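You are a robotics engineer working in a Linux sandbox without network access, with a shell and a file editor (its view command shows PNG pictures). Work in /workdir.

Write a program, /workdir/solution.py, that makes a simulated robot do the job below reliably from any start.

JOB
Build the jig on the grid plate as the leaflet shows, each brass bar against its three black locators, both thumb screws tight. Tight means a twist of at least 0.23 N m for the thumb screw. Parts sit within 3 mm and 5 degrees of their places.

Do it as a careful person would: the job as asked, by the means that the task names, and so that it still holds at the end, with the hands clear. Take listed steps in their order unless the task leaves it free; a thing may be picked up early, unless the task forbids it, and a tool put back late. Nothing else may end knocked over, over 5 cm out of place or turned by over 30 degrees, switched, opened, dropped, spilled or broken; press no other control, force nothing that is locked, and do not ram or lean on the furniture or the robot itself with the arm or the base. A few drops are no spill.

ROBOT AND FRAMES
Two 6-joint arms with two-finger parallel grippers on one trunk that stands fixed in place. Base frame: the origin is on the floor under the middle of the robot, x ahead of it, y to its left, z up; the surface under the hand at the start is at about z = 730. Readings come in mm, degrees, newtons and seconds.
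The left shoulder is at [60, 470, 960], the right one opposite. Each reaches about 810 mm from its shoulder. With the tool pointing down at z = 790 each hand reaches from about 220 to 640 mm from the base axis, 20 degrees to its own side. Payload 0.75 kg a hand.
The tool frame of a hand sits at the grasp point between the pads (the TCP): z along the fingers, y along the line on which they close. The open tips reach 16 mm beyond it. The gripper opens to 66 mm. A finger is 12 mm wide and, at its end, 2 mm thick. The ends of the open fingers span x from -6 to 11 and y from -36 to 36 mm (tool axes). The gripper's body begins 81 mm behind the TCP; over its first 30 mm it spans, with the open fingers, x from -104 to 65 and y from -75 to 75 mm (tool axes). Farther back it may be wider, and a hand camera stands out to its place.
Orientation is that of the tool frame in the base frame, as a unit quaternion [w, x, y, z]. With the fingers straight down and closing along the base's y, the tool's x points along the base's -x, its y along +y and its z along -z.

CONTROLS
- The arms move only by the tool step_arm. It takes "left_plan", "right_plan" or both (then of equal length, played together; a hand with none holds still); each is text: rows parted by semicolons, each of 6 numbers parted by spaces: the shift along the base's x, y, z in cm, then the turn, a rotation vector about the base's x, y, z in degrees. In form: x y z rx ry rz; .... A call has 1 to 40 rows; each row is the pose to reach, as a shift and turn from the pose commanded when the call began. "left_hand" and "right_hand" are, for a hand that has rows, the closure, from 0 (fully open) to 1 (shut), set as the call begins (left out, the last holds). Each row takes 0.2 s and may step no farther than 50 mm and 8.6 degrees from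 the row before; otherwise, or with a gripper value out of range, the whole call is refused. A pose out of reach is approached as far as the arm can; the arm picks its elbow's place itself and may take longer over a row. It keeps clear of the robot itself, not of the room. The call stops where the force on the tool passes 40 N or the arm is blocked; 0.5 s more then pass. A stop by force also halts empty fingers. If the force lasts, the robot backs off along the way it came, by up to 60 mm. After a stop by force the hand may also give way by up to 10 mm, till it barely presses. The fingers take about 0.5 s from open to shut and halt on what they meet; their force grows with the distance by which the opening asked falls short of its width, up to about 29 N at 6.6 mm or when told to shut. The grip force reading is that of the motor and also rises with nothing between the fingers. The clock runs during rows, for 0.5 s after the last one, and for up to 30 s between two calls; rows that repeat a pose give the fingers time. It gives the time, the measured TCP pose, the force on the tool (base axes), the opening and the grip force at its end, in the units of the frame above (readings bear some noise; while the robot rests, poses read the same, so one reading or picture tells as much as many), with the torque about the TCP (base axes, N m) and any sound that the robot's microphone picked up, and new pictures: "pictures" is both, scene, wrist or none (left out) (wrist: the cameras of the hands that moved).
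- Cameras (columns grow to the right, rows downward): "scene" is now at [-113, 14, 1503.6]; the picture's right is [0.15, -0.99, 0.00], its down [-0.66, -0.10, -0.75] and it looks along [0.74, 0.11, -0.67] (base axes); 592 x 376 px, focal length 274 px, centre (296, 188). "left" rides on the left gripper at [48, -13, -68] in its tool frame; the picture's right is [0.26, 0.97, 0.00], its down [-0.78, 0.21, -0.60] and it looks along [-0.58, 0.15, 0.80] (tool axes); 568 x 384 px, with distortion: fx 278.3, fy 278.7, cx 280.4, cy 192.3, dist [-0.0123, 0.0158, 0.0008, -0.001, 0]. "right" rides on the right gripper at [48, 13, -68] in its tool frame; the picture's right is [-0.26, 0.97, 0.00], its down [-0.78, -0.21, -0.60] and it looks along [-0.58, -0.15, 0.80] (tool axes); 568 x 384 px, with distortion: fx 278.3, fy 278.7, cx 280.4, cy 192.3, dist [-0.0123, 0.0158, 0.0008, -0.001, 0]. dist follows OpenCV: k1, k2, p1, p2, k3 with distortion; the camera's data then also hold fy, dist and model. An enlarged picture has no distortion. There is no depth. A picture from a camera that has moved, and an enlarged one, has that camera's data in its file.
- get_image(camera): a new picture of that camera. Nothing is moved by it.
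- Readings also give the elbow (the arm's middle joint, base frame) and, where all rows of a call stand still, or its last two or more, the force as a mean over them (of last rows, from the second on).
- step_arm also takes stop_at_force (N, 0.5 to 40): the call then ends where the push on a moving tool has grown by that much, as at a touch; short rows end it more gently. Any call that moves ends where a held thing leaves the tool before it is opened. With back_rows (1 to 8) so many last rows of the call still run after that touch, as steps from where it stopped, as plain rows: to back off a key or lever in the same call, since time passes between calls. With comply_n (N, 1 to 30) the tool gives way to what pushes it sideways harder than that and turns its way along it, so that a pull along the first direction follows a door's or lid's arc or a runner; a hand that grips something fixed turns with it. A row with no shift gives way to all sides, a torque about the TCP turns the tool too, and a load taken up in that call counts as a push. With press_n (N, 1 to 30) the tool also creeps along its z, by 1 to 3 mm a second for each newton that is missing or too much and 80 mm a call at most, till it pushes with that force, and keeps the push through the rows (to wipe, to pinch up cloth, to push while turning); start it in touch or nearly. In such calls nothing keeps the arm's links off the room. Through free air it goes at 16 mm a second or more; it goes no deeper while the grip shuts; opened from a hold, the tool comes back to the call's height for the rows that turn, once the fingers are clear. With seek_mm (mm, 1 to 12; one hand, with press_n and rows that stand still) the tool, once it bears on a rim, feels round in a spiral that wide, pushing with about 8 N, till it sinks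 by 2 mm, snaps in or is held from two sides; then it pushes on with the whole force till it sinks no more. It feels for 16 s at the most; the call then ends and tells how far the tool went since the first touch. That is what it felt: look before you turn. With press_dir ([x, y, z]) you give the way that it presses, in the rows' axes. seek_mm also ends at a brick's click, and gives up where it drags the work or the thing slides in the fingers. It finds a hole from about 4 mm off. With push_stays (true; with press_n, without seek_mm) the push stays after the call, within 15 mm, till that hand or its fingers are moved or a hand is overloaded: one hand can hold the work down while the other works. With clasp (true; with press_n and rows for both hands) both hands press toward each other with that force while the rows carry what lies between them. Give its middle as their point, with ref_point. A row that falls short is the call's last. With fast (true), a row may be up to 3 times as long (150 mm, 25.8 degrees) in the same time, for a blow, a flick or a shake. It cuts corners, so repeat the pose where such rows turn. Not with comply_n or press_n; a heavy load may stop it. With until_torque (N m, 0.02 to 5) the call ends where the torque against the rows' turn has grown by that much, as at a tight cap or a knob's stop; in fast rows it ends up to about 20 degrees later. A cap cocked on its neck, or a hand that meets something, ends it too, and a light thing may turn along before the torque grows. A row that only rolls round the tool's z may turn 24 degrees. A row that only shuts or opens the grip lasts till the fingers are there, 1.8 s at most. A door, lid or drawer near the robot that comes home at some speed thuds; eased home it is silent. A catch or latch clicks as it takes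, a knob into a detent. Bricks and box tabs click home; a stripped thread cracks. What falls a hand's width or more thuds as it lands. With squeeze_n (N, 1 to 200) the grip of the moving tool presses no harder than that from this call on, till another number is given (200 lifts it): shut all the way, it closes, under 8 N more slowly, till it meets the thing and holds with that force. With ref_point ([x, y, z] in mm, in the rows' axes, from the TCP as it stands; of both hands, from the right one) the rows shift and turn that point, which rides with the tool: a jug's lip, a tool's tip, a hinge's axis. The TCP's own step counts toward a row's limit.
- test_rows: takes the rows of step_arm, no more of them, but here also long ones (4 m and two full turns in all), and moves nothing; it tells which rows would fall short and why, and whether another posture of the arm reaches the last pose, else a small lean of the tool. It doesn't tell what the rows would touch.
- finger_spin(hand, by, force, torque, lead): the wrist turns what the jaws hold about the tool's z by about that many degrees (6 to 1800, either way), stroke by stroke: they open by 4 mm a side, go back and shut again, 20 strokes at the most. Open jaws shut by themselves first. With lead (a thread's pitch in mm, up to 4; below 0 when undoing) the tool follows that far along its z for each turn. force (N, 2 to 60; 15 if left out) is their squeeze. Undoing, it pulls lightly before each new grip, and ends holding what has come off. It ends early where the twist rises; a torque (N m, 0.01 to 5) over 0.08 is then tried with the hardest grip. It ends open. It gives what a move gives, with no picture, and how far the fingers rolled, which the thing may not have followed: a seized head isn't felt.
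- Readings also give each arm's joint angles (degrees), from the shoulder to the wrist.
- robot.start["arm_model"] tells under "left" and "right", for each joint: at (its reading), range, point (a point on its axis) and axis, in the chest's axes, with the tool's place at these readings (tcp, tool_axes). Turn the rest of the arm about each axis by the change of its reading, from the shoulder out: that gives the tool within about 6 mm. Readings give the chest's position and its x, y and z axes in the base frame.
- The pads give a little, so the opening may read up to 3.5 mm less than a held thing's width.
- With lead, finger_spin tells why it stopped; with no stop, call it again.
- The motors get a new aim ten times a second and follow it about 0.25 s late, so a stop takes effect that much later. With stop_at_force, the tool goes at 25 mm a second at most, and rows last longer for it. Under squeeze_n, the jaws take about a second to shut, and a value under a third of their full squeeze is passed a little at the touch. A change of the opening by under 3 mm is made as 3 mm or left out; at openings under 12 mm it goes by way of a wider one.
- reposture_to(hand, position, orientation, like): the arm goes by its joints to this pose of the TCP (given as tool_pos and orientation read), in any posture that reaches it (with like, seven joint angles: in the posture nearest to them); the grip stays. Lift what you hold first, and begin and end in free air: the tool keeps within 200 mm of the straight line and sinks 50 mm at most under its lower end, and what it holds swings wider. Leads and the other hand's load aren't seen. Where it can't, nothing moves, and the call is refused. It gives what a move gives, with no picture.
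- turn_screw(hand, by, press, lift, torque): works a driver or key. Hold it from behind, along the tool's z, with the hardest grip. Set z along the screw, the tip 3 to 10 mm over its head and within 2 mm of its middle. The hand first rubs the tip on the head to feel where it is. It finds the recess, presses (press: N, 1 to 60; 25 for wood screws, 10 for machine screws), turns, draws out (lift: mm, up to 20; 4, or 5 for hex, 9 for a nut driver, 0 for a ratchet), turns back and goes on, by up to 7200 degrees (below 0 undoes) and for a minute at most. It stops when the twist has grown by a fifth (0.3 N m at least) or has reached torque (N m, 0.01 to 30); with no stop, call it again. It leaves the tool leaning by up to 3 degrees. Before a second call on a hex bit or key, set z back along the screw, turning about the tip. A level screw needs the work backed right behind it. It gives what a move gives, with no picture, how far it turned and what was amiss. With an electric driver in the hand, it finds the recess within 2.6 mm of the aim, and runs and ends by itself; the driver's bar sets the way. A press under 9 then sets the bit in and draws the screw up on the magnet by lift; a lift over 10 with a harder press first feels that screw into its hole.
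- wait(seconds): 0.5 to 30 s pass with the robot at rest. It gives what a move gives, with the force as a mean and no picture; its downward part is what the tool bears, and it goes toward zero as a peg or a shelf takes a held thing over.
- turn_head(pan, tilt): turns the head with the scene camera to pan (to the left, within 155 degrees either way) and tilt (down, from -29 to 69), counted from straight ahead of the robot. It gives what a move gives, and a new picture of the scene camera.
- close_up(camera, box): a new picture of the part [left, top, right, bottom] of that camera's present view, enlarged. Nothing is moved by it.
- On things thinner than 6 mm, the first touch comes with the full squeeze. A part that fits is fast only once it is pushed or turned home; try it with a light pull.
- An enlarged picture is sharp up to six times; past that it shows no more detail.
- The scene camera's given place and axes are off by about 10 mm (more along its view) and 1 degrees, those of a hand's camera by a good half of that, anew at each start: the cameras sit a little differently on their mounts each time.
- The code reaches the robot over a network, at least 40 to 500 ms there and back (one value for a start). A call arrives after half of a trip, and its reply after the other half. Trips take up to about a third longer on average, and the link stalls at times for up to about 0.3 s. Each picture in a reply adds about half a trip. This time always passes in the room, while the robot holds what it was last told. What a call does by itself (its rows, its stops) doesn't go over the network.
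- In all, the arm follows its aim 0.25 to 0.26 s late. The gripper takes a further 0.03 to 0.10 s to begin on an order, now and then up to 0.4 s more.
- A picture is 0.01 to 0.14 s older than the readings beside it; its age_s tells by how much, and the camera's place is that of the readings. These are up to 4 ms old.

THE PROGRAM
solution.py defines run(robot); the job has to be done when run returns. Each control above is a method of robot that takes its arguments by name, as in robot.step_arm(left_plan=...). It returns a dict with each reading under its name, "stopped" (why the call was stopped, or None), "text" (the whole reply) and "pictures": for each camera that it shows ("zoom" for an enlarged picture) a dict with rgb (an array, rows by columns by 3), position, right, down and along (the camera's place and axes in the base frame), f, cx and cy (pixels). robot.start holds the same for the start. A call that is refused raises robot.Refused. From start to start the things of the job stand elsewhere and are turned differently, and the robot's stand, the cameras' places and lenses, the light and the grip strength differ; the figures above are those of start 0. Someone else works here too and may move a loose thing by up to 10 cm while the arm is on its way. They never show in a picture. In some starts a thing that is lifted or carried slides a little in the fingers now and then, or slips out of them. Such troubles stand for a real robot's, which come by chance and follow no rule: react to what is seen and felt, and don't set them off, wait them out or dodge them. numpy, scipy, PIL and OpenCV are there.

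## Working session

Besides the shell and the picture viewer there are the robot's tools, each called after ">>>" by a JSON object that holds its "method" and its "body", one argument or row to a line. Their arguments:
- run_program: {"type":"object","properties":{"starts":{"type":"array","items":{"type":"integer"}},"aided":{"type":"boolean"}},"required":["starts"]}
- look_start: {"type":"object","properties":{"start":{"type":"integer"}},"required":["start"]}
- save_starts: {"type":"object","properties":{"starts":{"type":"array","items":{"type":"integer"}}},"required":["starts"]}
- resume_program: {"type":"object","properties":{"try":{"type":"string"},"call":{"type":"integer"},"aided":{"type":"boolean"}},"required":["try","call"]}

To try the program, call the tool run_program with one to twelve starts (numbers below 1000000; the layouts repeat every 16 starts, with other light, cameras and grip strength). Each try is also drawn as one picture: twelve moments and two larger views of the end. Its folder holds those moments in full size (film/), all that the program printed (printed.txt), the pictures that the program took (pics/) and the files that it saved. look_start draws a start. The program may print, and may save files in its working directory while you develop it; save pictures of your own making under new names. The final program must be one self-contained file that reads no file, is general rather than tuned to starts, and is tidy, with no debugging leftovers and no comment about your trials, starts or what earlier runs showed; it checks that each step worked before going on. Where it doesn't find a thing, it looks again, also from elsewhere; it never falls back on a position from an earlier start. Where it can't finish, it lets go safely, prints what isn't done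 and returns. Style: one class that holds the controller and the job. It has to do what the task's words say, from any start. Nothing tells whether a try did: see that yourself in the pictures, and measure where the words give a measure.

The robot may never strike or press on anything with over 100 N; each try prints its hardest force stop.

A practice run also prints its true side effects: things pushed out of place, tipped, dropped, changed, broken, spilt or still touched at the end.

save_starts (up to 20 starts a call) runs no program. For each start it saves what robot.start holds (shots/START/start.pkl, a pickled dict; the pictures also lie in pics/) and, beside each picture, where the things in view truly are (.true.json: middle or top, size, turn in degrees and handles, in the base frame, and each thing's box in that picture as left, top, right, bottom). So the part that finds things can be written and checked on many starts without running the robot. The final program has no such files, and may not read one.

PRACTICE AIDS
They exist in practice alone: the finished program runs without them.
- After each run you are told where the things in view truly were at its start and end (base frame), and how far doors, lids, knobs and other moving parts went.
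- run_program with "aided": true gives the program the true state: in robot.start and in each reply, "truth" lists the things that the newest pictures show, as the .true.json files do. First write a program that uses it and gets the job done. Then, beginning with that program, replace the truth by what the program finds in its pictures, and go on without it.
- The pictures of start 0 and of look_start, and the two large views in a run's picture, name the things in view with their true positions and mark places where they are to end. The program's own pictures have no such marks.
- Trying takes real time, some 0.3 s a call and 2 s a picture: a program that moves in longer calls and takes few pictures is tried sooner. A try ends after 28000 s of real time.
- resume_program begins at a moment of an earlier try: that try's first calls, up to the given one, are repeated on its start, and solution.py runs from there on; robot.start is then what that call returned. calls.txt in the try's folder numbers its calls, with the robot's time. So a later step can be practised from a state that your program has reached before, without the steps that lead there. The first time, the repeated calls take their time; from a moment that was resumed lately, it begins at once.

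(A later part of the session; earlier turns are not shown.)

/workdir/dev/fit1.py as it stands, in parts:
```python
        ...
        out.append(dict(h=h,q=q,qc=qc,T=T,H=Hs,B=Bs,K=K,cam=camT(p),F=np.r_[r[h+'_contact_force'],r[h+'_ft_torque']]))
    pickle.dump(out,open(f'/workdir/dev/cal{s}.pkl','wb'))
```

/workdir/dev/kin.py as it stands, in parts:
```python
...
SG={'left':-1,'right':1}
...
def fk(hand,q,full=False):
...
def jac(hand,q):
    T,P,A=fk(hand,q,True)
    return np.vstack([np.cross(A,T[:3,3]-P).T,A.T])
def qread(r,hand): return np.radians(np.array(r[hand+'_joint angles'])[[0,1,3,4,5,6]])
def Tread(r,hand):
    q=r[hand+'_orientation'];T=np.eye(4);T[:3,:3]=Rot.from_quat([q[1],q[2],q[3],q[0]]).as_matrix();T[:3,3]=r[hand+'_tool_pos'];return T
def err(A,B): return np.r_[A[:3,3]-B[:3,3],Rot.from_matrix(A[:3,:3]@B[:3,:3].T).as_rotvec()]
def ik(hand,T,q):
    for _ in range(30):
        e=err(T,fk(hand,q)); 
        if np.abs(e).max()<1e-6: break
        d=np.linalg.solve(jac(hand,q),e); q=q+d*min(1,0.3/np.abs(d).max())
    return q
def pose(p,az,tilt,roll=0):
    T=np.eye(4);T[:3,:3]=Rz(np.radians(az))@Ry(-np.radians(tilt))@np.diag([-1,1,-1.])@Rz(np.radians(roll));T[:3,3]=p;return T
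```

```bash
cd /workdir/dev; cat > fit2.py <<'EOF'
from vis0 import *
import pickle
np.set_printoptions(precision=2,suppress=True,linewidth=200)
def grav(h,q):
    T,P,A=fk(h,q,True)
    # rough masses: upper arm, forearm, hand
    pts=[(0.8,(P[1]+P[2])/2,2),(0.9,P[2]+0.45*(P[3]-P[2]),3),(0.8,P[3]+100*T[:3,2]-8*T[:3,0],6)]
    tau=np.zeros(6)
    for m,c,n in pts:
        for j in range(n): tau[j]+=A[j]@np.cross((c-P[j])/1000,[0,0,-9.81*m])
    return tau
def X(x):
    U=np.eye(4);U[:3,:3]=Rot.from_rotvec(np.radians(x[3:])).as_matrix();U[:3,3]=x[:3];return U
for s in (0,5,7):
  D=pickle.load(open(f'cal{s}.pkl','rb'))
  for h in SG:
    d=[x for x in D if x['h']==h and len(x['H'])>14]
    E=np.linalg.inv(fk(h,d[0]['q']))@d[0]['cam']
    G=[grav(h,x['q']) for x in d]
    print('START',s,h,len(d))
    for name in ('off+he','+sag','+base','+sign','+sin'):
        lvl=('off+he','+sag','+base','+sign','+sin').index(name)
        def res(v,show=False):
            R=[]
            for x,g in zip(d,G):
                dq=v[:6].copy()
                if lvl>=1: dq+=v[12:18]*g
                if lvl==3: dq+=v[24:30]*np.tanh(g/0.1)
                if lvl==4: dq+=v[24:30]*np.sin(x['q'])+v[30:36]*np.cos(x['q'])
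                T=fk(h,x['q']+np.radians(dq))@X(v[6:12])@E
                if lvl>=2:
                    B=X(v[18:24]); c=np.array([60,-470*SG[h],960]); T=T.copy(); T[:3,3]-=c; T=B@T; T[:3,3]+=c
                e=err(x['T'],T); e[3:]*=57.3; R.append(e)
            R=np.array(R)
            if show: return R
            return np.r_[(R*[1,1,1,3,3,3]).ravel(),v*0.05]
        v=least_squares(res,np.zeros(36),loss='soft_l1').x
        R=res(v,True)
        print('  ',name,'rms',np.sqrt((R**2).mean(0)),'off',v[:6],'he',v[6:12],*([v[12:18]] if lvl>=1 else []),*([v[18:24]] if lvl==2 else []),*([v[24:30]] if lvl>=3 else []))
EOF
time python3 fit2.py
```

```text
START 0 left 19
   off+he rms [0.49 0.37 0.67 0.09 0.1  0.11] off [ 0.57  0.31 -0.29 -2.05  0.27 -0.16] he [ 3.13 -3.17 -3.28  0.11  0.36  0.16]
   +sag rms [0.42 0.32 0.69 0.1  0.09 0.07] off [ 0.57  0.21 -0.12 -2.02  0.25 -0.15] he [ 3.83 -3.27 -3.14  0.12  0.51  0.15] [-0.    0.01 -0.07 -0.5  -0.06  4.18]
   +base rms [0.39 0.32 0.64 0.08 0.08 0.07] off [ 0.3   0.52 -0.18 -1.98  0.1  -0.11] he [ 4.16 -3.43 -1.85  0.14  0.34  0.11] [-0.    0.   -0.02 -0.08  0.19  1.08] [ 0.41  0.14  2.93 -0.01 -0.19 -0.31]
   +sign rms [0.39 0.32 0.64 0.08 0.08 0.07] off [ 0.31  0.25 -0.09 -1.98  0.11 -0.11] he [ 4.21 -3.45 -1.85  0.14  0.35  0.12] [-0.    0.   -0.02  0.02  0.18 -0.01] [ 0.    0.25 -0.09 -0.05 -0.01  0.15]
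   +sin rms [0.32 0.27 0.39 0.08 0.08 0.07] off [ 0.21  0.56  0.27 -2.27  0.55 -0.09] he [ 4.4  -3.39 -2.37  0.15  0.4   0.09] [-0.    0.21 -0.12 -0.17  0.06  1.48] [ 0.06 -1.76 -0.18 -0.19 -0.29 -0.12]
START 0 right 20
   off+he rms [1.03 0.88 1.29 0.09 0.1  0.1 ] off [-1.31 -1.01  1.18  4.24 -2.22  1.06] he [-0.28  8.21  3.57 -0.64 -0.77  1.06]
   +sag rms [1.02 0.84 0.93 0.1  0.14 0.1 ] off [-1.31 -1.87  1.33  4.24 -2.21  1.06] he [-0.21  8.18  4.17 -0.64 -0.77  1.05] [-0.    0.1  -0.02  0.18  0.07 -3.3 ]
   +base rms [0.27 0.28 0.33 0.1  0.08 0.08] off [-0.65  0.36 -0.2   4.   -2.21  1.08] he [-2.7   6.93  5.78 -0.5  -0.65  1.06] [-0.   -0.02  0.06  0.05  0.41 -0.36] [-6.44 -4.15  2.97  0.42  0.05 -0.65]
   +sign rms [0.27 0.28 0.33 0.1  0.08 0.08] off [-0.65  0.17 -0.09  4.   -2.21  1.08] he [-2.72  6.94  5.78 -0.5  -0.65  1.06] [ 0.   -0.02  0.05 -0.07  0.48 -0.  ] [ 0.    0.17 -0.09  0.04 -0.02 -0.02]
   +sin rms [0.24 0.23 0.28 0.08 0.06 0.06] off [-0.6   0.56 -0.01  4.02 -2.21  1.06] he [-2.34  7.28  4.59 -0.59 -0.56  1.04] [-0.   -0.28  0.16 -0.94 -0.19 -2.58] [-0.06  1.55 -0.21 -0.49 -0.33  0.03]
START 5 left 20
   off+he rms [0.41 0.46 0.45 0.13 0.1  0.11] off [-0.51  0.08 -0.28  0.48  1.18  4.2 ] he [ 1.21 -4.3  -9.02 -0.05  0.62 -4.2 ]
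   +sag rms [0.36 0.44 0.4  0.12 0.09 0.09] off [-0.52  0.35 -0.15  0.45  1.22  4.17] he [ 1.51 -4.49 -9.32 -0.08  0.68 -4.17] [ 0.   -0.02 -0.07 -0.43 -0.15  3.11]
   +base rms [0.32 0.3  0.27 0.08 0.06 0.08] off [-0.11  0.12  0.17  0.44  1.04  4.25] he [ 2.12 -5.42 -7.69 -0.32  0.42 -4.26] [ 0.   -0.01 -0.02  0.17  0.14  0.06] [ 4.08  1.36  2.94 -0.14  0.1   0.12]
   +sign rms [0.32 0.29 0.27 0.08 0.06 0.08] off [-0.12  0.07  0.11  0.43  1.02  4.25] he [ 2.1  -5.4  -7.65 -0.32  0.41 -4.26] [ 0.   -0.01 -0.04  0.24 -0.13 -0.01] [-0.    0.07  0.11 -0.01  0.1   0.01]
   +sin rms [0.32 0.29 0.27 0.08 0.06 0.07] off [-0.28  0.05  0.22  0.47  1.5   4.25] he [ 2.39 -5.33 -7.7  -0.33  0.48 -4.25] [-0.    0.08 -0.11  0.01  0.13 -0.02] [ 0.18 -0.63  0.14 -0.22 -0.3  -0.16]
START 5 right 20
   off+he rms [0.52 0.33 0.57 0.11 0.08 0.06] off [ 0.39  0.09  0.09 -0.91 -0.53 -0.19] he [-0.6   1.91 -2.54  0.2  -0.06 -0.19]
   +sag rms [0.46 0.3  0.37 0.11 0.09 0.05] off [ 0.39  0.14 -1.21 -1.01 -0.59 -0.17] he [-0.53  2.25 -2.71  0.12  0.   -0.17] [-0.   -0.01  0.39 -0.35 -0.41 -3.27]
   +base rms [0.41 0.25 0.3  0.11 0.08 0.05] off [ 0.1   0.72 -0.81 -0.87 -0.67 -0.26] he [-0.19  1.9  -1.96 -0.08 -0.04 -0.25] [-0.   -0.02  0.25 -0.05 -0.11 -1.35] [-1.6   1.17  1.14  0.1  -0.47  0.1 ]
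   +sign rms [0.41 0.25 0.3  0.11 0.07 0.05] off [ 0.1   0.34 -0.42 -0.87 -0.65 -0.25] he [-0.07  1.92 -1.97 -0.08 -0.   -0.26] [-0.   -0.02  0.26 -0.07 -0.03 -0.02] [ 0.    0.34 -0.42 -0.03 -0.05 -0.3 ]
   +sin rms [0.32 0.21 0.27 0.11 0.08 0.04] off [ 0.05  1.26 -1.27 -1.3   0.93 -0.2 ] he [-0.07  1.98 -1.88 -0.04 -0.05 -0.2 ] [ 0.   -0.08  0.26 -0.05 -0.27  1.12] [ 0.05  0.2   0.55 -0.06 -1.32  0.02]
START 7 left 20
   off+he rms [0.93 1.12 0.61 0.16 0.18 0.21] off [-0.61  0.26 -0.45  0.83  1.1   1.01] he [-0.91 -2.24  7.76  0.11  0.61 -1.01]
   +sag rms [0.89 1.03 0.41 0.15 0.16 0.2 ] off [-0.62  0.65  0.14  0.84  1.14  0.98] he [-0.05 -2.21  7.49  0.07  0.78 -0.98] [-0.   -0.04 -0.21 -0.72 -0.36 -0.17]
   +base rms [0.68 0.47 0.38 0.12 0.17 0.19] off [-0.11 -0.46  0.81  0.9   1.14  1.15] he [ 0.64 -3.07  6.89 -0.12  0.67 -1.15] [ 0.    0.02 -0.18 -0.38 -0.39 -1.68] [ 6.24  0.87 -1.51  0.02 -0.03  0.11]
   +sign rms [0.64 0.48 0.39 0.12 0.17 0.19] off [-0.09 -0.21  0.44  0.91  1.13  1.16] he [ 0.78 -3.13  7.04 -0.13  0.71 -1.16] [-0.    0.02 -0.2  -0.04 -0.66 -0.  ] [ 0.   -0.21  0.44 -0.13  0.08 -0.12]
   +sin rms [0.5  0.45 0.34 0.12 0.15 0.17] off [ 0.4  -0.04 -0.19  0.38  1.15  1.15] he [-0.65 -3.02  9.63 -0.17  0.41 -1.16] [-0.   -0.16  0.2   0.9   0.05 -5.47] [-0.22  1.56 -0.21  0.77 -0.    0.32]
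START 7 right 16
   off+he rms [1.09 1.65 1.09 0.16 0.15 0.09] off [ 0.11  0.53 -0.44 -1.71  1.36 -1.28] he [ 4.92  3.94  3.67 -0.07  0.27 -1.29]
   +sag rms [1.01 1.58 0.84 0.13 0.14 0.09] off [ 0.09  1.41 -0.1  -1.67  1.3  -1.31] he [ 5.82  4.14  3.12 -0.05  0.47 -1.31] [ 0.   -0.09 -0.14 -0.77 -0.1  -6.26]
   +base rms [0.47 0.43 0.57 0.17 0.14 0.07] off [ 0.19 -1.43  0.83 -1.75  1.59 -1.16] he [ 9.44  4.95  1.74  0.17  0.48 -1.22] [-0.    0.04 -0.04 -1.15 -0.76 -6.14] [ 8.55  3.8  -4.9  -0.2   0.45  0.18]
   +sign rms [0.44 0.43 0.56 0.17 0.14 0.07] off [ 0.19 -0.7   0.38 -1.74  1.66 -1.16] he [ 9.51  4.88  1.99  0.19  0.46 -1.22] [ 0.    0.04 -0.01 -1.59 -0.44 -0.12] [-0.   -0.7   0.38  0.15 -0.22 -1.36]
   +sin rms [0.49 0.4  0.37 0.13 0.11 0.08] off [ 0.18  0.67 -3.29 -1.9   2.48 -1.12] he [ 9.62  4.69  2.98  0.22  0.53 -1.17] [-0.   -0.04  0.76 -1.14 -1.1  -3.91] [-0.23  0.49  0.67 -0.19 -0.62 -0.06]
real	0m29.357s
user	0m29.467s
sys	0m0.065s
```

```bash
cd /workdir/dev; cat > fr.py <<'EOF'
from kin import *
import pickle
np.set_printoptions(precision=2,suppress=True,linewidth=200,floatmode='fixed')
for s,h in ((0,'right'),):
    px,py,log=pickle.load(open(f'/workdir/runs/010_start{s}/out.pkl','rb'))
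    L=[l for l in log if l[0]!='pic'][-40:]
    c0=L[0][1][h][:3,3]
    for l in L:
        r=l[2]; T=Tread(r,h); q=ik(h,T,qread(r,h)); qc=ik(h,l[1][h],q)
        J=jac(h,q); J[:3]/=1000; tau=J.T@np.r_[r[h+'_contact_force'],r[h+'_ft_torque']]
        print((l[1][h][:3,3]-c0).astype(int),T[:3,3]-c0,np.degrees(qc-q),tau)
for s in (0,5,7):
  px,py,log=pickle.load(open(f'/workdir/runs/010_start{s}/out.pkl','rb'))
  for h in SG:
    L=[l for l in log if l[0]!='pic']; A=[];B=[]
    for l in L:
        r=l[2]; T=Tread(r,h); q=ik(h,T,qread(r,h)); qc=ik(h,l[1][h],q)
        J=jac(h,q); J[:3]/=1000; tau=J.T@np.r_[r[h+'_contact_force'],r[h+'_ft_torque']]
        if np.abs(qc-q).max()<0.07: A.append(np.degrees(qc-q));B.append(tau)
    A=np.array(A);B=np.array(B)
    if len(A)>20: print(s,h,len(A),'slope Nm/deg',np.array([np.polyfit(A[:,j],B[:,j],1)[0] for j in range(6)]),'tau range',np.percentile(B,3,0),np.percentile(B,97,0))
EOF
python3 fr.py; python3 -c "
import pickle
px,py,log=pickle.load(open('/workdir/runs/010_start0/out.pkl','rb'))
print(log[11][2]['text'][-420:]); print([k for k in log[11][2]]); print(log[-1][2]['text'][:300])"
```

```text
[0 0 0] [-7.20 -5.90 -2.00] [ 0.44  1.10 -2.10 -1.63  0.19  1.13] [-0.01  0.15  2.74 -0.03  1.74  0.04]
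[1 0 0] [-4.70 -3.80 -1.60] [ 0.35  0.87 -1.74 -1.74  0.42  1.38] [-0.16  0.44  3.16 -0.10  1.77  0.02]
[2 0 0] [-3.60 -3.00 -0.80] [ 0.28  0.86 -1.57 -1.67  0.28  1.28] [0.28 0.27 2.82 0.05 1.55 0.07]
[4 0 0] [-1.80 -1.80 -0.90] [ 0.15  0.78 -1.44 -1.59  0.23  1.20] [0.93 0.56 3.23 0.13 1.80 0.04]
[6 0 0] [ 0.30 -0.30 -1.60] [ 0.06  0.57 -1.25 -1.74  0.25  1.32] [ 0.22  0.80  3.62 -0.03  1.96  0.04]
[9 0 0] [ 3.50  0.10 -2.50] [-0.00  0.39 -1.06 -1.51  0.13  1.09] [0.36 0.57 3.18 0.01 1.77 0.03]
[7 0 0] [ 3.60  0.00 -2.70] [ 0.14  0.07 -0.54 -1.61 -0.08  1.29] [0.38 0.06 0.98 0.11 0.64 0.04]
[5 0 0] [ 3.50 -0.10 -3.30] [ 0.24 -0.22 -0.21 -1.63 -0.01  1.30] [ 0.46 -0.55 -2.20  0.16 -1.11  0.01]
[3 0 0] [ 1.40 -1.80 -6.60] [ 0.41 -0.49 -0.30 -1.77 -0.05  1.66] [-0.17  0.36 -2.05 -0.01 -1.23 -0.04]
[0 0 0] [ -1.70  -3.50 -11.20] [ 0.58 -0.93 -0.35 -1.93 -0.05  1.92] [-0.88  0.89 -2.67 -0.17 -1.74 -0.06]
[-3  0  0] [ -4.70  -2.90 -12.00] [ 0.52 -1.06 -0.31 -1.91  0.05  1.86] [-0.60  1.10 -2.50 -0.14 -1.67 -0.09]
[-6  0  0] [ -6.80  -3.70 -11.90] [ 0.67 -1.11 -0.20 -2.06 -0.01  2.12] [-0.83  0.69 -2.65 -0.15 -1.66 -0.07]
[0 0 0] [-5.90 -2.50 -9.40] [ 0.25 -0.23 -1.21 -1.81  0.17  1.40] [0.31 1.88 2.50 0.05 1.06 0.05]
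[0 1 0] [-4.90 -1.80 -7.70] [ 0.39 -0.14 -1.06 -2.14  0.06  1.92] [0.30 1.28 2.16 0.06 0.96 0.04]
[0 2 0] [-4.70 -1.80 -7.50] [ 0.46 -0.03 -1.23 -2.02  0.20  2.02] [-0.07  1.46  2.38 -0.05  1.11 -0.01]
[0 4 0] [-3.20 -0.80 -5.60] [ 0.61  0.11 -1.14 -1.96  0.21  1.89] [-0.73  1.23  2.90 -0.24  1.39 -0.06]
[0 6 0] [-2.40  2.00 -2.80] [ 0.55  0.31 -1.01 -1.76  0.25  1.71] [-0.44  0.90  3.12 -0.12  1.61 -0.00]
[0 9 0] [-3.00  4.10 -1.20] [ 0.60  0.62 -1.22 -1.79  0.15  1.77] [-0.61  0.94  3.47 -0.22  1.79 -0.07]
[0 7 0] [-2.90  4.30 -1.00] [ 0.38  0.43 -0.83 -1.57 -0.03  1.39] [ 0.38  0.37  2.61 -0.02  1.43 -0.05]
[0 5 0] [-3.10  4.90 -1.10] [ 0.19  0.22 -0.53 -1.79 -0.09  1.35] [-0.08 -0.38  0.49  0.03  0.47  0.05]
[0 3 0] [-2.80  4.60 -1.10] [ 0.04  0.02 -0.17 -1.69 -0.25  1.24] [ 0.73 -1.27 -1.34  0.19 -0.39  0.04]
[0 0 0] [-1.00  1.60 -1.50] [ 0.15 -0.23  0.13 -1.77 -0.19  1.45] [ 0.30 -1.33 -2.08  0.17 -0.85  0.08]
[ 0 -3  0] [-1.70 -2.40 -5.10] [ 0.24 -0.49 -0.05 -2.00 -0.11  1.69] [ 0.10 -0.62 -2.42  0.06 -1.23  0.01]
[ 0 -6  0] [-2.70 -4.80 -8.10] [ 0.10 -0.78 -0.11 -1.81 -0.05  1.51] [ 0.36 -0.58 -2.44  0.13 -1.23  0.03]
[0 0 0] [-2.40 -4.60 -7.70] [ 0.66 -0.27 -0.90 -2.06  0.22  2.02] [-0.31  0.88  2.74 -0.13  1.38 -0.03]
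[0 0 1] [-3.10 -4.30 -7.50] [ 0.59 -0.31 -0.95 -2.01  0.18  1.88] [-0.14  1.15  1.85 -0.09  0.79 -0.04]
[0 0 2] [-3.20 -4.30 -7.50] [ 0.60 -0.38 -1.05 -2.11  0.36  2.12] [-0.18  1.34  1.46 -0.07  0.52 -0.02]
[0 0 4] [-3.90 -4.10 -7.40] [ 0.50 -0.55 -1.06 -1.82  0.30  1.66] [-0.55  2.11  2.35 -0.21  0.86 -0.05]
[0 0 6] [-3.60 -3.50 -5.70] [ 0.47 -0.71 -0.80 -1.85  0.08  1.75] [-0.12  2.24  2.19 -0.05  0.74  0.00]
[0 0 9] [-3.50 -3.60 -4.70] [ 0.46 -0.98 -0.65 -1.69 -0.05  1.58] [-0.54  2.83  2.03 -0.21  0.53 -0.06]
[0 0 7] [-3.30 -3.40 -4.30] [ 0.45 -0.77 -0.55 -1.64 -0.23  1.56] [-0.15  1.34  0.03 -0.06 -0.19 -0.03]
[0 0 5] [-1.80 -2.50 -3.20] [ 0.45 -0.62 -0.33 -1.69 -0.12  1.63] [-0.72  0.45 -1.86 -0.10 -1.15  0.01]
[0 0 3] [-1.30 -2.10 -3.10] [ 0.45 -0.45 -0.26 -1.75 -0.10  1.57] [-0.53  0.03 -1.35 -0.11 -0.76 -0.05]
[0 0 0] [-0.10 -1.40 -2.10] [ 0.46 -0.19  0.00 -1.78 -0.24  1.50] [-0.17 -0.84 -1.66 -0.05 -0.74 -0.03]
[ 0  0 -3] [ 0.30 -1.00 -1.90] [ 0.45  0.12  0.00 -1.84 -0.21  1.55] [-0.15 -1.56 -1.21 -0.01 -0.30 -0.00]
[ 0  0 -6] [ 0.80 -0.80 -2.10] [ 0.39  0.37  0.09 -1.45 -0.31  1.13] [-0.16 -2.40 -2.19 -0.03 -0.69 -0.03]
[0 0 0] [-0.70 -1.60 -3.40] [ 0.44 -0.21 -0.26 -1.80  0.03  1.52] [-0.04 -0.19 -1.14  0.06 -0.76  0.05]
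[0 0 0] [-0.90 -1.60 -3.50] [ 0.43 -0.19 -0.31 -1.79  0.07  1.51] [-0.36 -0.09 -0.88 -0.01 -0.60  0.05]
[0 0 0] [-1.00 -1.70 -3.60] [ 0.43 -0.17 -0.36 -1.80  0.10  1.52] [ 0.38 -0.42 -1.22  0.09 -0.72 -0.01]
[0 0 0] [-1.20 -1.70 -3.70] [ 0.43 -0.16 -0.41 -1.85  0.12  1.67] [-0.01 -0.17 -1.03  0.01 -0.66 -0.00]
0 right 83 slope Nm/deg [-0.28 -0.52 -1.59  0.07  0.45 -0.03] tau range [-1.00 -1.91 -2.68 -0.23 -1.85 -0.08] [0.84 2.31 3.94 0.36 3.03 0.10]
5 left 83 slope Nm/deg [-0.32 -0.70 -1.96  0.07  0.37  0.02] tau range [-1.01 -0.91 -2.95 -0.40 -1.82 -0.10] [1.47 2.01 4.00 0.28 3.03 0.12]
5 right 83 slope Nm/deg [-1.11 -0.65 -1.90  0.05  0.27 -0.03] tau range [-0.89 -0.92 -2.97 -0.29 -1.94 -0.13] [1.22 2.54 4.29 0.33 3.03 0.14]
7 left 82 slope Nm/deg [-0.33 -0.42 -1.88  0.02  0.41  0.01] tau range [-1.01 -1.00 -2.67 -0.30 -1.76 -0.11] [1.22 1.91 3.44 0.27 2.40 0.07]
7 right 81 slope Nm/deg [-0.41 -0.56 -1.58  0.06  0.19 -0.04] tau range [-0.92 -1.17 -2.83 -0.25 -1.88 -0.10] [1.03 2.40 3.68 0.26 3.08 0.12]
02]
right_contact_force: [4.0, 2.4, 0.4]
right_ft_torque: [-0.02, -0.05, -0.08]
right_gripper_width: 65.9
right_gripper_force: 0.0
right_joint angles: [21.1, -18.0, 0.0, 119.7, 0.2, 78.2, 20.9]
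right_elbow: [26.0, -483.1, 1263.9]
left joints allow a turn about the tool's z of: [190.0, -180.0]
chest position: [0.2, -0.2, 959.9]
chest axes: [[1.0, 0.0, 0.0], [0.0, 1.0, 0.0], [0.0, 0.0, 1.0]]
head pan, tilt: [8.5, 41.8]
['stopped', 'text', 'clock', 'left_tool_pos', 'left_orientation', 'left_contact_force', 'left_ft_torque', 'left_gripper_width', 'left_gripper_force', 'left_joint angles', 'left_elbow', 'left hand out of reach, approached as far as the arm can', 'right_tool_pos', 'right_orientation', 'right_contact_force', 'right_ft_torque', 'right_gripper_width', 'right_gripper_force', 'right_joint angles', 'right_elbow', "left joints allow a turn about the tool's z of", 'chest position', 'chest axes', 'head pan, tilt', 'pictures']
clock: 122.1
left_tool_pos: [513.0, 54.0, 863.9]
left_orientation: [0.307, 0.302, 0.903, -0.004]
left_contact_force: [-0.7, -1.7, -2.0]
left_mean force: [0.43, -1.31, -2.0]
left_ft_torque: [-0.09, -0.04, 0.04]
left_gripper_width: 65.9
left_gripper_force: 0.1
left_joint angles: [47.7, 39.9, 0.0, 74.9
```

```bash
cd /workdir
cat > solution.py <<'EOF'
import sys; sys.path.insert(0,'/workdir/dev')
from kin import *
import pickle, time
def run(robot):
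    s=robot.start
    log=[]; cq={}
    def quat(T):
        q=Rot.from_matrix(T[:3,:3]).as_quat(); return [float(v) for v in (q[3],q[0],q[1],q[2])]
    def go(Q,n=None,hold=0,**kw):
        if n is None: n=int(max(np.degrees(np.abs(Q[h]-cq[h]).max()) for h in Q)/3)+1
        for h in Q:
            T0=fk(h,cq[h]); rows=[]
            for i in list(range(n))+[n-1]*hold:
                d=err(fk(h,cq[h]+(Q[h]-cq[h])*(i+1)/n),T0); rows.append('%.4f %.4f %.4f %.4f %.4f %.4f'%(tuple(d[:3]/10)+tuple(np.degrees(d[3:]))))
            kw[h+'_plan']=';'.join(rows); cq[h]=Q[h].copy()
        r=robot.step_arm(**kw); r.pop('truth',None)
        log.append(('move',dict(cq),r,n)); 
        if r['stopped'] or 'reach' in r['text']: print(r['text'])
    def wait(t):
        r=robot.wait(seconds=t); r.pop('truth',None); log.append(('wait',dict(cq),r,t))
    for h in SG:
        T=pose([350,-SG[h]*300,950],SG[h]*20,20)
        r=robot.reposture_to(hand=h,position=[float(v) for v in T[:3,3]],orientation=quat(T))
        cq[h]=ik(h,T,qread(r,h)); print(np.degrees(cq[h]-qread(r,h)).round(2))
    wait(1)
    rng=np.random.default_rng(int(abs(s['left_tool_pos'][0]*10)))
    for k,(x,y,tilt) in enumerate([(400,250,40),(560,110,35),(350,330,0)]):
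        Q0={h:ik(h,pose([x,-SG[h]*y,880],SG[h]*np.degrees(np.arctan2(470-y,x-60)),tilt),cq[h]) for h in SG}
        go(Q0); wait(0.5); wait(1); wait(2)
        sg=rng.choice([-1,1],6)
        for v in (.3,.6,.9,1.2,1.5,1.8,2.1,2.4,2.1,1.8,1.5,1.2,.9,.6,.3,0,-.3,-.6,-.9,-1.2):
            go({h:Q0[h]+np.radians(v*sg*[.7,1,1,1,1,1]) for h in SG},1)
        wait(1); wait(2)
        for i in range(14):
            go({h:Q0[h]+np.radians(rng.uniform(-1,1,6)*[1,1.5,2,2,2,2]) for h in SG},3)
            if i%3==0: wait(1)
    pickle.dump(log,open('out.pkl','wb'))
EOF
```

```text
(no output)
```

>>> {"method": "run_program", "body": {
  "starts": [3,12],
  "aided": true
}}

```text
start 3: the program ran to its end; ended at 186 s after 138 calls; force stops 0; side effects: none; picture: runs/011_start3/film.png
truly, at the start (base frame, mm): rest pad middle [360.0, 44.0, 742.0], turned -10.0 degrees; rest pad middle [395.0, 197.0, 742.0], turned 92.0 degrees; locator middle [521.0, 170.0, 763.0], turned -90.0 degrees; locator middle [403.0, 253.0, 749.0], turned 9.0 degrees; locator middle [488.0, 311.0, 761.0], turned 167.0 degrees; heel post middle [400.0, 144.0, 750.0], turned -30.0 degrees; brass bar middle [624.0, 190.0, 750.0], turned -90.0 degrees; strap clamp middle [633.0, 300.0, 748.0], turned -129.0 degrees; rest pad middle [428.0, -359.0, 754.0], turned -71.0 degrees; rest pad middle [408.0, -82.0, 742.0], turned 80.0 degrees; locator middle [375.0, -223.0, 744.0], turned -99.0 degrees; locator middle [521.0, -270.0, 763.0], turned -90.0 degrees; locator middle [521.0, -330.0, 763.0], turned -90.0 degrees; heel post middle [388.0, -385.0, 750.0], turned 30.0 degrees; brass bar middle [624.0, -230.0, 750.0], turned -90.0 degrees; strap clamp middle [677.0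, -304.0, 748.0], turned 66.0 degrees
truly, at the end (base frame, mm): rest pad middle [360.0, 44.0, 742.0], turned -10.0 degrees; rest pad middle [395.0, 197.0, 742.0], turned 92.0 degrees; locator middle [521.0, 170.0, 763.0], turned -90.0 degrees; locator middle [403.0, 253.0, 749.0], turned 9.0 degrees; locator middle [488.0, 311.0, 761.0], turned 167.0 degrees; heel post middle [400.0, 144.0, 750.0], turned -30.0 degrees; brass bar middle [624.0, 190.0, 750.0], turned -90.0 degrees; strap clamp middle [633.0, 300.0, 748.0], turned -129.0 degrees; rest pad middle [428.0, -359.0, 754.0], turned -71.0 degrees; rest pad middle [408.0, -82.0, 742.0], turned 80.0 degrees; locator middle [375.0, -223.0, 744.0], turned -99.0 degrees; locator middle [521.0, -270.0, 763.0], turned -90.0 degrees; locator middle [521.0, -330.0, 763.0], turned -90.0 degrees; heel post middle [388.0, -385.0, 750.0], turned 30.0 degrees; brass bar middle [624.0, -230.0, 750.0], turned -90.0 degrees; strap clamp middle [677.0, -304.0, 748.0], turned 66.0 degrees
[-0.3  -1.2   0.19 -0.21 -0.65  0.11]
[ 0.3  -1.    0.09 -0.11 -0.35  0.01]

start 12: the program ran to its end; ended at 175 s after 138 calls; force stops 0; side effects: none; picture: runs/011_start12/film.png
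truly, at the start (base frame, mm): rest pad middle [392.0, 0.0, 742.0], turned -41.0 degrees; rest pad middle [385.0, 43.0, 742.0], turned 151.0 degrees; locator middle [521.0, 170.0, 763.0], turned -90.0 degrees; locator middle [521.0, 230.0, 763.0], turned -90.0 degrees; locator middle [521.0, 290.0, 763.0], turned -90.0 degrees; heel post middle [411.0, 215.0, 750.0], turned -104.0 degrees; brass bar middle [575.0, 200.0, 750.0], turned 170.0 degrees; strap clamp middle [700.0, 276.0, 748.0], turned 122.0 degrees; rest pad middle [363.0, -193.0, 742.0], turned -165.0 degrees; rest pad middle [393.0, -98.0, 742.0], turned 5.0 degrees; locator middle [521.0, -210.0, 763.0], turned -90.0 degrees; locator middle [521.0, -270.0, 763.0], turned -90.0 degrees; locator middle [521.0, -330.0, 763.0], turned -90.0 degrees; heel post middle [387.0, -266.0, 750.0], turned -24.0 degrees; brass bar middle [624.0, -230.0, 750.0], turned -90.0 degrees; strap clamp middle [673.0, -311.0, 748.0], turned 76.0 degrees
truly, at the end (base frame, mm): rest pad middle [392.0, 0.0, 742.0], turned -41.0 degrees; rest pad middle [385.0, 43.0, 742.0], turned 151.0 degrees; locator middle [521.0, 170.0, 763.0], turned -90.0 degrees; locator middle [521.0, 230.0, 763.0], turned -90.0 degrees; locator middle [521.0, 290.0, 763.0], turned -90.0 degrees; heel post middle [411.0, 215.0, 750.0], turned -104.0 degrees; brass bar middle [575.0, 200.0, 750.0], turned 170.0 degrees; strap clamp middle [700.0, 276.0, 748.0], turned 122.0 degrees; rest pad middle [363.0, -193.0, 742.0], turned -165.0 degrees; rest pad middle [393.0, -98.0, 742.0], turned 5.0 degrees; locator middle [521.0, -210.0, 763.0], turned -90.0 degrees; locator middle [521.0, -270.0, 763.0], turned -90.0 degrees; locator middle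 [521.0, -330.0, 763.0], turned -90.0 degrees; heel post middle [387.0, -266.0, 750.0], turned -24.0 degrees; brass bar middle [624.0, -230.0, 750.0], turned -90.0 degrees; strap clamp middle [673.0, -311.0, 748.0], turned 76.0 degrees
[-0.2  -1.1   0.09 -0.31 -0.35  0.01]
[-0.4  -1.1   0.19 -0.11 -0.75 -0.59]
```

```bash
cd /workdir/dev; python3 -c "import matplotlib; print(matplotlib.__version__)"; cat > plot.py <<'EOF'
import cv2,numpy as np
COL=[(200,0,0),(0,0,220),(0,140,0),(160,0,160),(0,140,200),(90,90,90)]
def panel(series,w=700,h=170,title='',yl=None,dots=True,line=True):
    im=np.full((h,w,3),255,np.uint8)
    xs=np.concatenate([np.asarray(s[0],float) for s in series]); ys=np.concatenate([np.asarray(s[1],float) for s in series])
    x0,x1=xs.min(),xs.max(); y0,y1=yl or (ys.min(),ys.max())
    f=lambda x,y:(int(40+(x-x0)/(x1-x0+1e-9)*(w-50)),int(h-8-(y-y0)/(y1-y0+1e-9)*(h-16)))
    st=10**np.floor(np.log10((y1-y0+1e-9)/2)); st*=1 if (y1-y0)/st<7 else (2 if (y1-y0)/st<14 else 5)
    for y in np.arange(np.ceil(y0/st)*st,y1+1e-9,st):
        cv2.line(im,f(x0,y),f(x1,y),(215,215,215) if abs(y)>1e-6 else (130,130,130)); cv2.putText(im,'%g'%round(y,4),(2,f(x0,y)[1]+4),0,.35,(0,0,0))
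    for k,s in enumerate(series):
        P=[f(x,y) for x,y in zip(*s)]
        if line: cv2.polylines(im,[np.array(P)],False,COL[k%6],1,cv2.LINE_AA)
        if dots:
            for p in P: cv2.circle(im,p,1,COL[k%6],-1)
    cv2.putText(im,title,(45,12),0,.45,(0,0,0)); return im
EOF
cat > fr2.py <<'EOF'
from kin import *
from plot import *
import pickle
def qest(r,h):
    q=qread(r,h); J=jac(h,q); e=err(Tread(r,h),fk(h,q))
    W=np.r_[[1/.12]*3,[1/.001]*3]; A=np.vstack([J*W[:,None],np.eye(6)/.0007]); b=np.r_[e*W,np.zeros(6)]
    return q+np.linalg.lstsq(A,b,rcond=None)[0]
if __name__=='__main__':
  rows=[]
  for j in range(6):
    ser=[]
    for s,h in ((3,'left'),(3,'right'),(12,'left')):
        log=pickle.load(open(f'/workdir/runs/011_start{s}/out.pkl','rb'))
        ser.append((range(len(log)),[np.degrees(l[1][h]-qest(l[2],h))[j] for l in log]))
    rows.append(panel(ser,w=1400,h=170,title=f'joint {j} cmd-q'))
  cv2.imwrite('/workdir/pics/a.png',np.vstack(rows))
EOF
python3 fr2.py
```

```text
Traceback (most recent call last):
  File "<string>", line 1, in <module>
    import matplotlib; print(matplotlib.__version__)
    ^^^^^^^^^^^^^^^^^
ModuleNotFoundError: No module named 'matplotlib'
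```

View /workdir/pics/a.png

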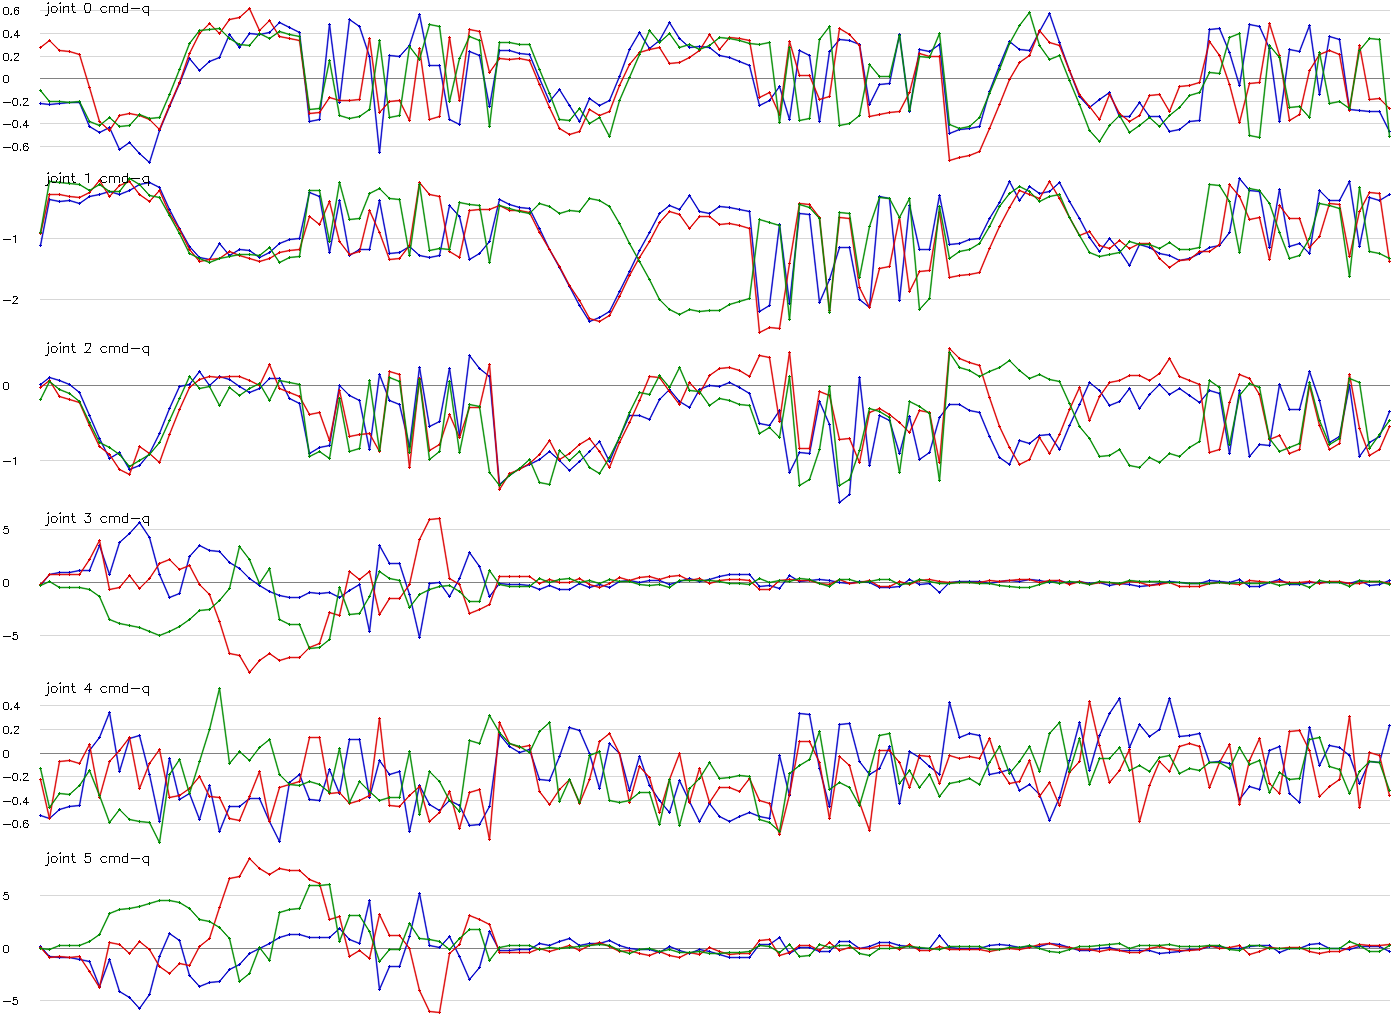

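```bash
cd /workdir/dev; cat > fr3.py <<'EOF'
from fr2 import *
from scipy.optimize import least_squares
np.set_printoptions(precision=3,suppress=True,linewidth=200)
def lever(h,q):
    T,P,A=fk(h,q,True); u=np.cross(A[1],[0,0,1.])
    return np.array([(P[2]-P[1])@u,(P[3]-P[2])@u,(T[:3,3]-P[3])@u])/1000
S=[]
for s in (3,12):
    log=pickle.load(open(f'/workdir/runs/011_start{s}/out.pkl','rb'))
    for h in SG:
        q=np.array([np.degrees(qest(l[2],h)) for l in log]); c=np.array([np.degrees(l[1][h]) for l in log]); L=np.array([lever(h,np.radians(x)) for x in q])
        S.append((h,q,c,L,[l[0] for l in log]))
RES=[np.full((len(x[1]),6),np.nan) for x in S]
for j in (0,1,2,4):
    A=[];b=[];idx=[]
    for k,(h,q,c,L,kind) in enumerate(S):
        for i in range(1,len(q)):
            dq=q[i,j]-q[i-1,j]
            if kind[i]=='move' and abs(dq)>0.12:
                sg=np.sign(dq); g={0:0,1:L[i]@[1,.55,.15],2:L[i]@[0,1,.3],4:L[i,2]}[j]
                A.append([1,g,sg,sg*g]); b.append(c[i,j]-q[i,j]); idx.append((k,i))
    A=np.array(A);b=np.array(b); x=np.linalg.lstsq(A,b,rcond=None)[0]; r=b-A@x
    print(j,x,'rms',r.std(),'g range',A[:,1].min(),A[:,1].max(),'per arm',[round(r[[t[0]==k for t in idx]]@A[[t[0]==k for t in idx],2]/sum(t[0]==k for t in idx),3) for k in range(4)])
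    for (k,i),v in zip(idx,r): RES[k][i,j]=v
    R=np.concatenate(RES)[:,j]
    print('  autocorr',[round(np.nanmean(R[l:]*R[:-l])/np.nanvar(R),2) for l in (1,2,3,5)])
R=np.concatenate(RES)[:,[0,1,2,4]]; ok=~np.isnan(R).any(1); print(np.corrcoef(R[ok].T))
# orientation error and creep
for h,q,c,L,kind in S[:2]:
    print('creep',np.array([q[i]-q[i-1] for i in range(1,len(q)) if kind[i]=='wait'])[:8,[0,1,2,4]].T)
    print('j3,j5 rms',(c-q)[50:,[3,5]].std(0))
EOF
python3 fr3.py
```

```text
0 [-0.009  0.     0.307  0.   ] rms 0.1534942221948062 g range 0.0 0.0 per arm [np.float64(0.016), np.float64(-0.02), np.float64(0.038), np.float64(-0.031)]
  autocorr [np.float64(0.01), np.float64(0.33), np.float64(0.25), np.float64(0.08)]
1 [-0.055 -3.217  0.155  1.601] rms 0.16266207419866183 g range 0.19978660451913885 0.4020800192617118 per arm [np.float64(-0.027), np.float64(-0.009), np.float64(0.022), np.float64(0.007)]
  autocorr [np.float64(0.23), np.float64(0.14), np.float64(0.26), np.float64(0.05)]
2 [ 0.087 -2.161  0.434 -0.044] rms 0.18216070271997517 g range 0.2192612361515929 0.31158337166186556 per arm [np.float64(-0.026), np.float64(0.02), np.float64(0.036), np.float64(-0.024)]
  autocorr [np.float64(0.29), np.float64(0.28), np.float64(0.3), np.float64(-0.03)]
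4 [-0.084 -1.407  0.057  0.374] rms 0.2177592654700073 g range -0.02567675713298507 0.1321553409725932 per arm [np.float64(0.015), np.float64(-0.036), np.float64(0.003), np.float64(0.019)]
  autocorr [np.float64(0.12), np.float64(0.07), np.float64(0.2), np.float64(-0.05)]
[[ 1.    -0.049  0.042 -0.104]
 [-0.049  1.    -0.404  0.136]
 [ 0.042 -0.404  1.    -0.612]
 [-0.104  0.136 -0.612  1.   ]]
creep [[-0.013 -0.007 -0.001  0.042  0.041 -0.013  0.057  0.012]
 [ 0.03  -0.014  0.04  -0.062 -0.022  0.062 -0.094 -0.028]
 [ 0.042  0.061  0.099  0.266  0.066 -0.087  0.063  0.047]
 [-0.079 -0.023 -0.009 -0.499 -0.066  0.009 -0.003 -0.021]]
j3,j5 rms [0.309 0.39 ]
creep [[ 0.091  0.012  0.023  0.014  0.02  -0.013 -0.01  -0.007]
 [-0.004  0.034  0.017 -0.023 -0.012  0.129 -0.05  -0.01 ]
 [ 0.216  0.042  0.041  0.055  0.057 -0.023 -0.02   0.031]
 [-0.482 -0.004  0.017 -0.029 -0.023  0.001 -0.024  0.005]]
j3,j5 rms [0.251 0.333]
```

```bash
cd /workdir
cat > solution.py <<'EOF'
import sys; sys.path.insert(0,'/workdir/dev')
from kin import *
import pickle, time
def run(robot):
    s=robot.start
    cmd={h:Tread(s,h) for h in SG}
    log=[]; last={}
    def go(T,**kw):
        n=1;d={}
        for h in T:
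            d[h]=err(T[h],cmd[h]); n=max(n,int(max(np.linalg.norm(d[h][:3])/40,np.degrees(np.linalg.norm(d[h][3:]))/7.5))+1)
        n=max(n,4)
        for h in T:
            kw[h+'_plan']=';'.join('%.4f %.4f %.4f %.4f %.4f %.4f'%(tuple(d[h][:3]*(i+1)/n/10)+tuple(np.degrees(d[h][3:])*(i+1)/n)) for i in range(n))
            cmd[h]=T[h]
        r=robot.step_arm(**kw); last['r']=r
        if r['stopped'] or 'reach' in r['text']: print(r['stopped'],'reach')
        return r
    def pic(h,name,box=None):
        r=robot.close_up(camera=h,box=box) if box else robot.get_image(camera=h)
        log.append((name,h,last['r'],list(r['pictures'].values())[0],r.get('truth')))
    go({h:pose([330,-SG[h]*400,850],0,-25) for h in SG})
    for c in (0,.3,.6,.85,1):
        go({h:cmd[h] for h in SG},left_hand=c,right_hand=c)
        for h in SG: pic(h,'finger%.2f'%c)
    go({h:pose([330,-SG[h]*400,900],0,0) for h in SG},left_hand=0,right_hand=0)
    if abs(s['truth'][0]['centre'][0]-459)<1 or True and any(t['centre']==[459,170,756] for t in s['truth']):
      for h,name,p,az,tilt in [('left','ball',[389,208,765],-10,30),('left','post',[394,284,760],-10,30),('left','screw',[380,362,755],-70,15),('left','screw2',[380,362,755],0,10),('left','pad',[384,54,755],-40,30),
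                ('left','strap',[656,299,760],-18,30),('left','hole',[490,100,775],-50,15),('left','corner',[445,120,770],-30,25),('left','block',[521,360,790],-10,20),
                ('right','red',[378,-110,765],30,30),('right','loc',[403,-249,762],20,30),('right','screwup',[521,-400,800],10,30),('right','strap2',[681,-320,760],25,35)]:
        T=pose(p,az,tilt); T[:3,3]-=T[:3,2]*45
        U=T.copy(); U[2,3]+=70
        if cmd[h][2,3]<850: V=cmd[h].copy(); V[2,3]+=70; go({h:V})
        if h=='right' and name=='red': go({'left':pose([330,400,900],0,0)})
        go({h:U}); go({h:T}); pic(h,name); pic(h,name+'_z',[170,0,400,156])
    pickle.dump(log,open('out.pkl','wb'))
EOF
```

```text
(no output)
```

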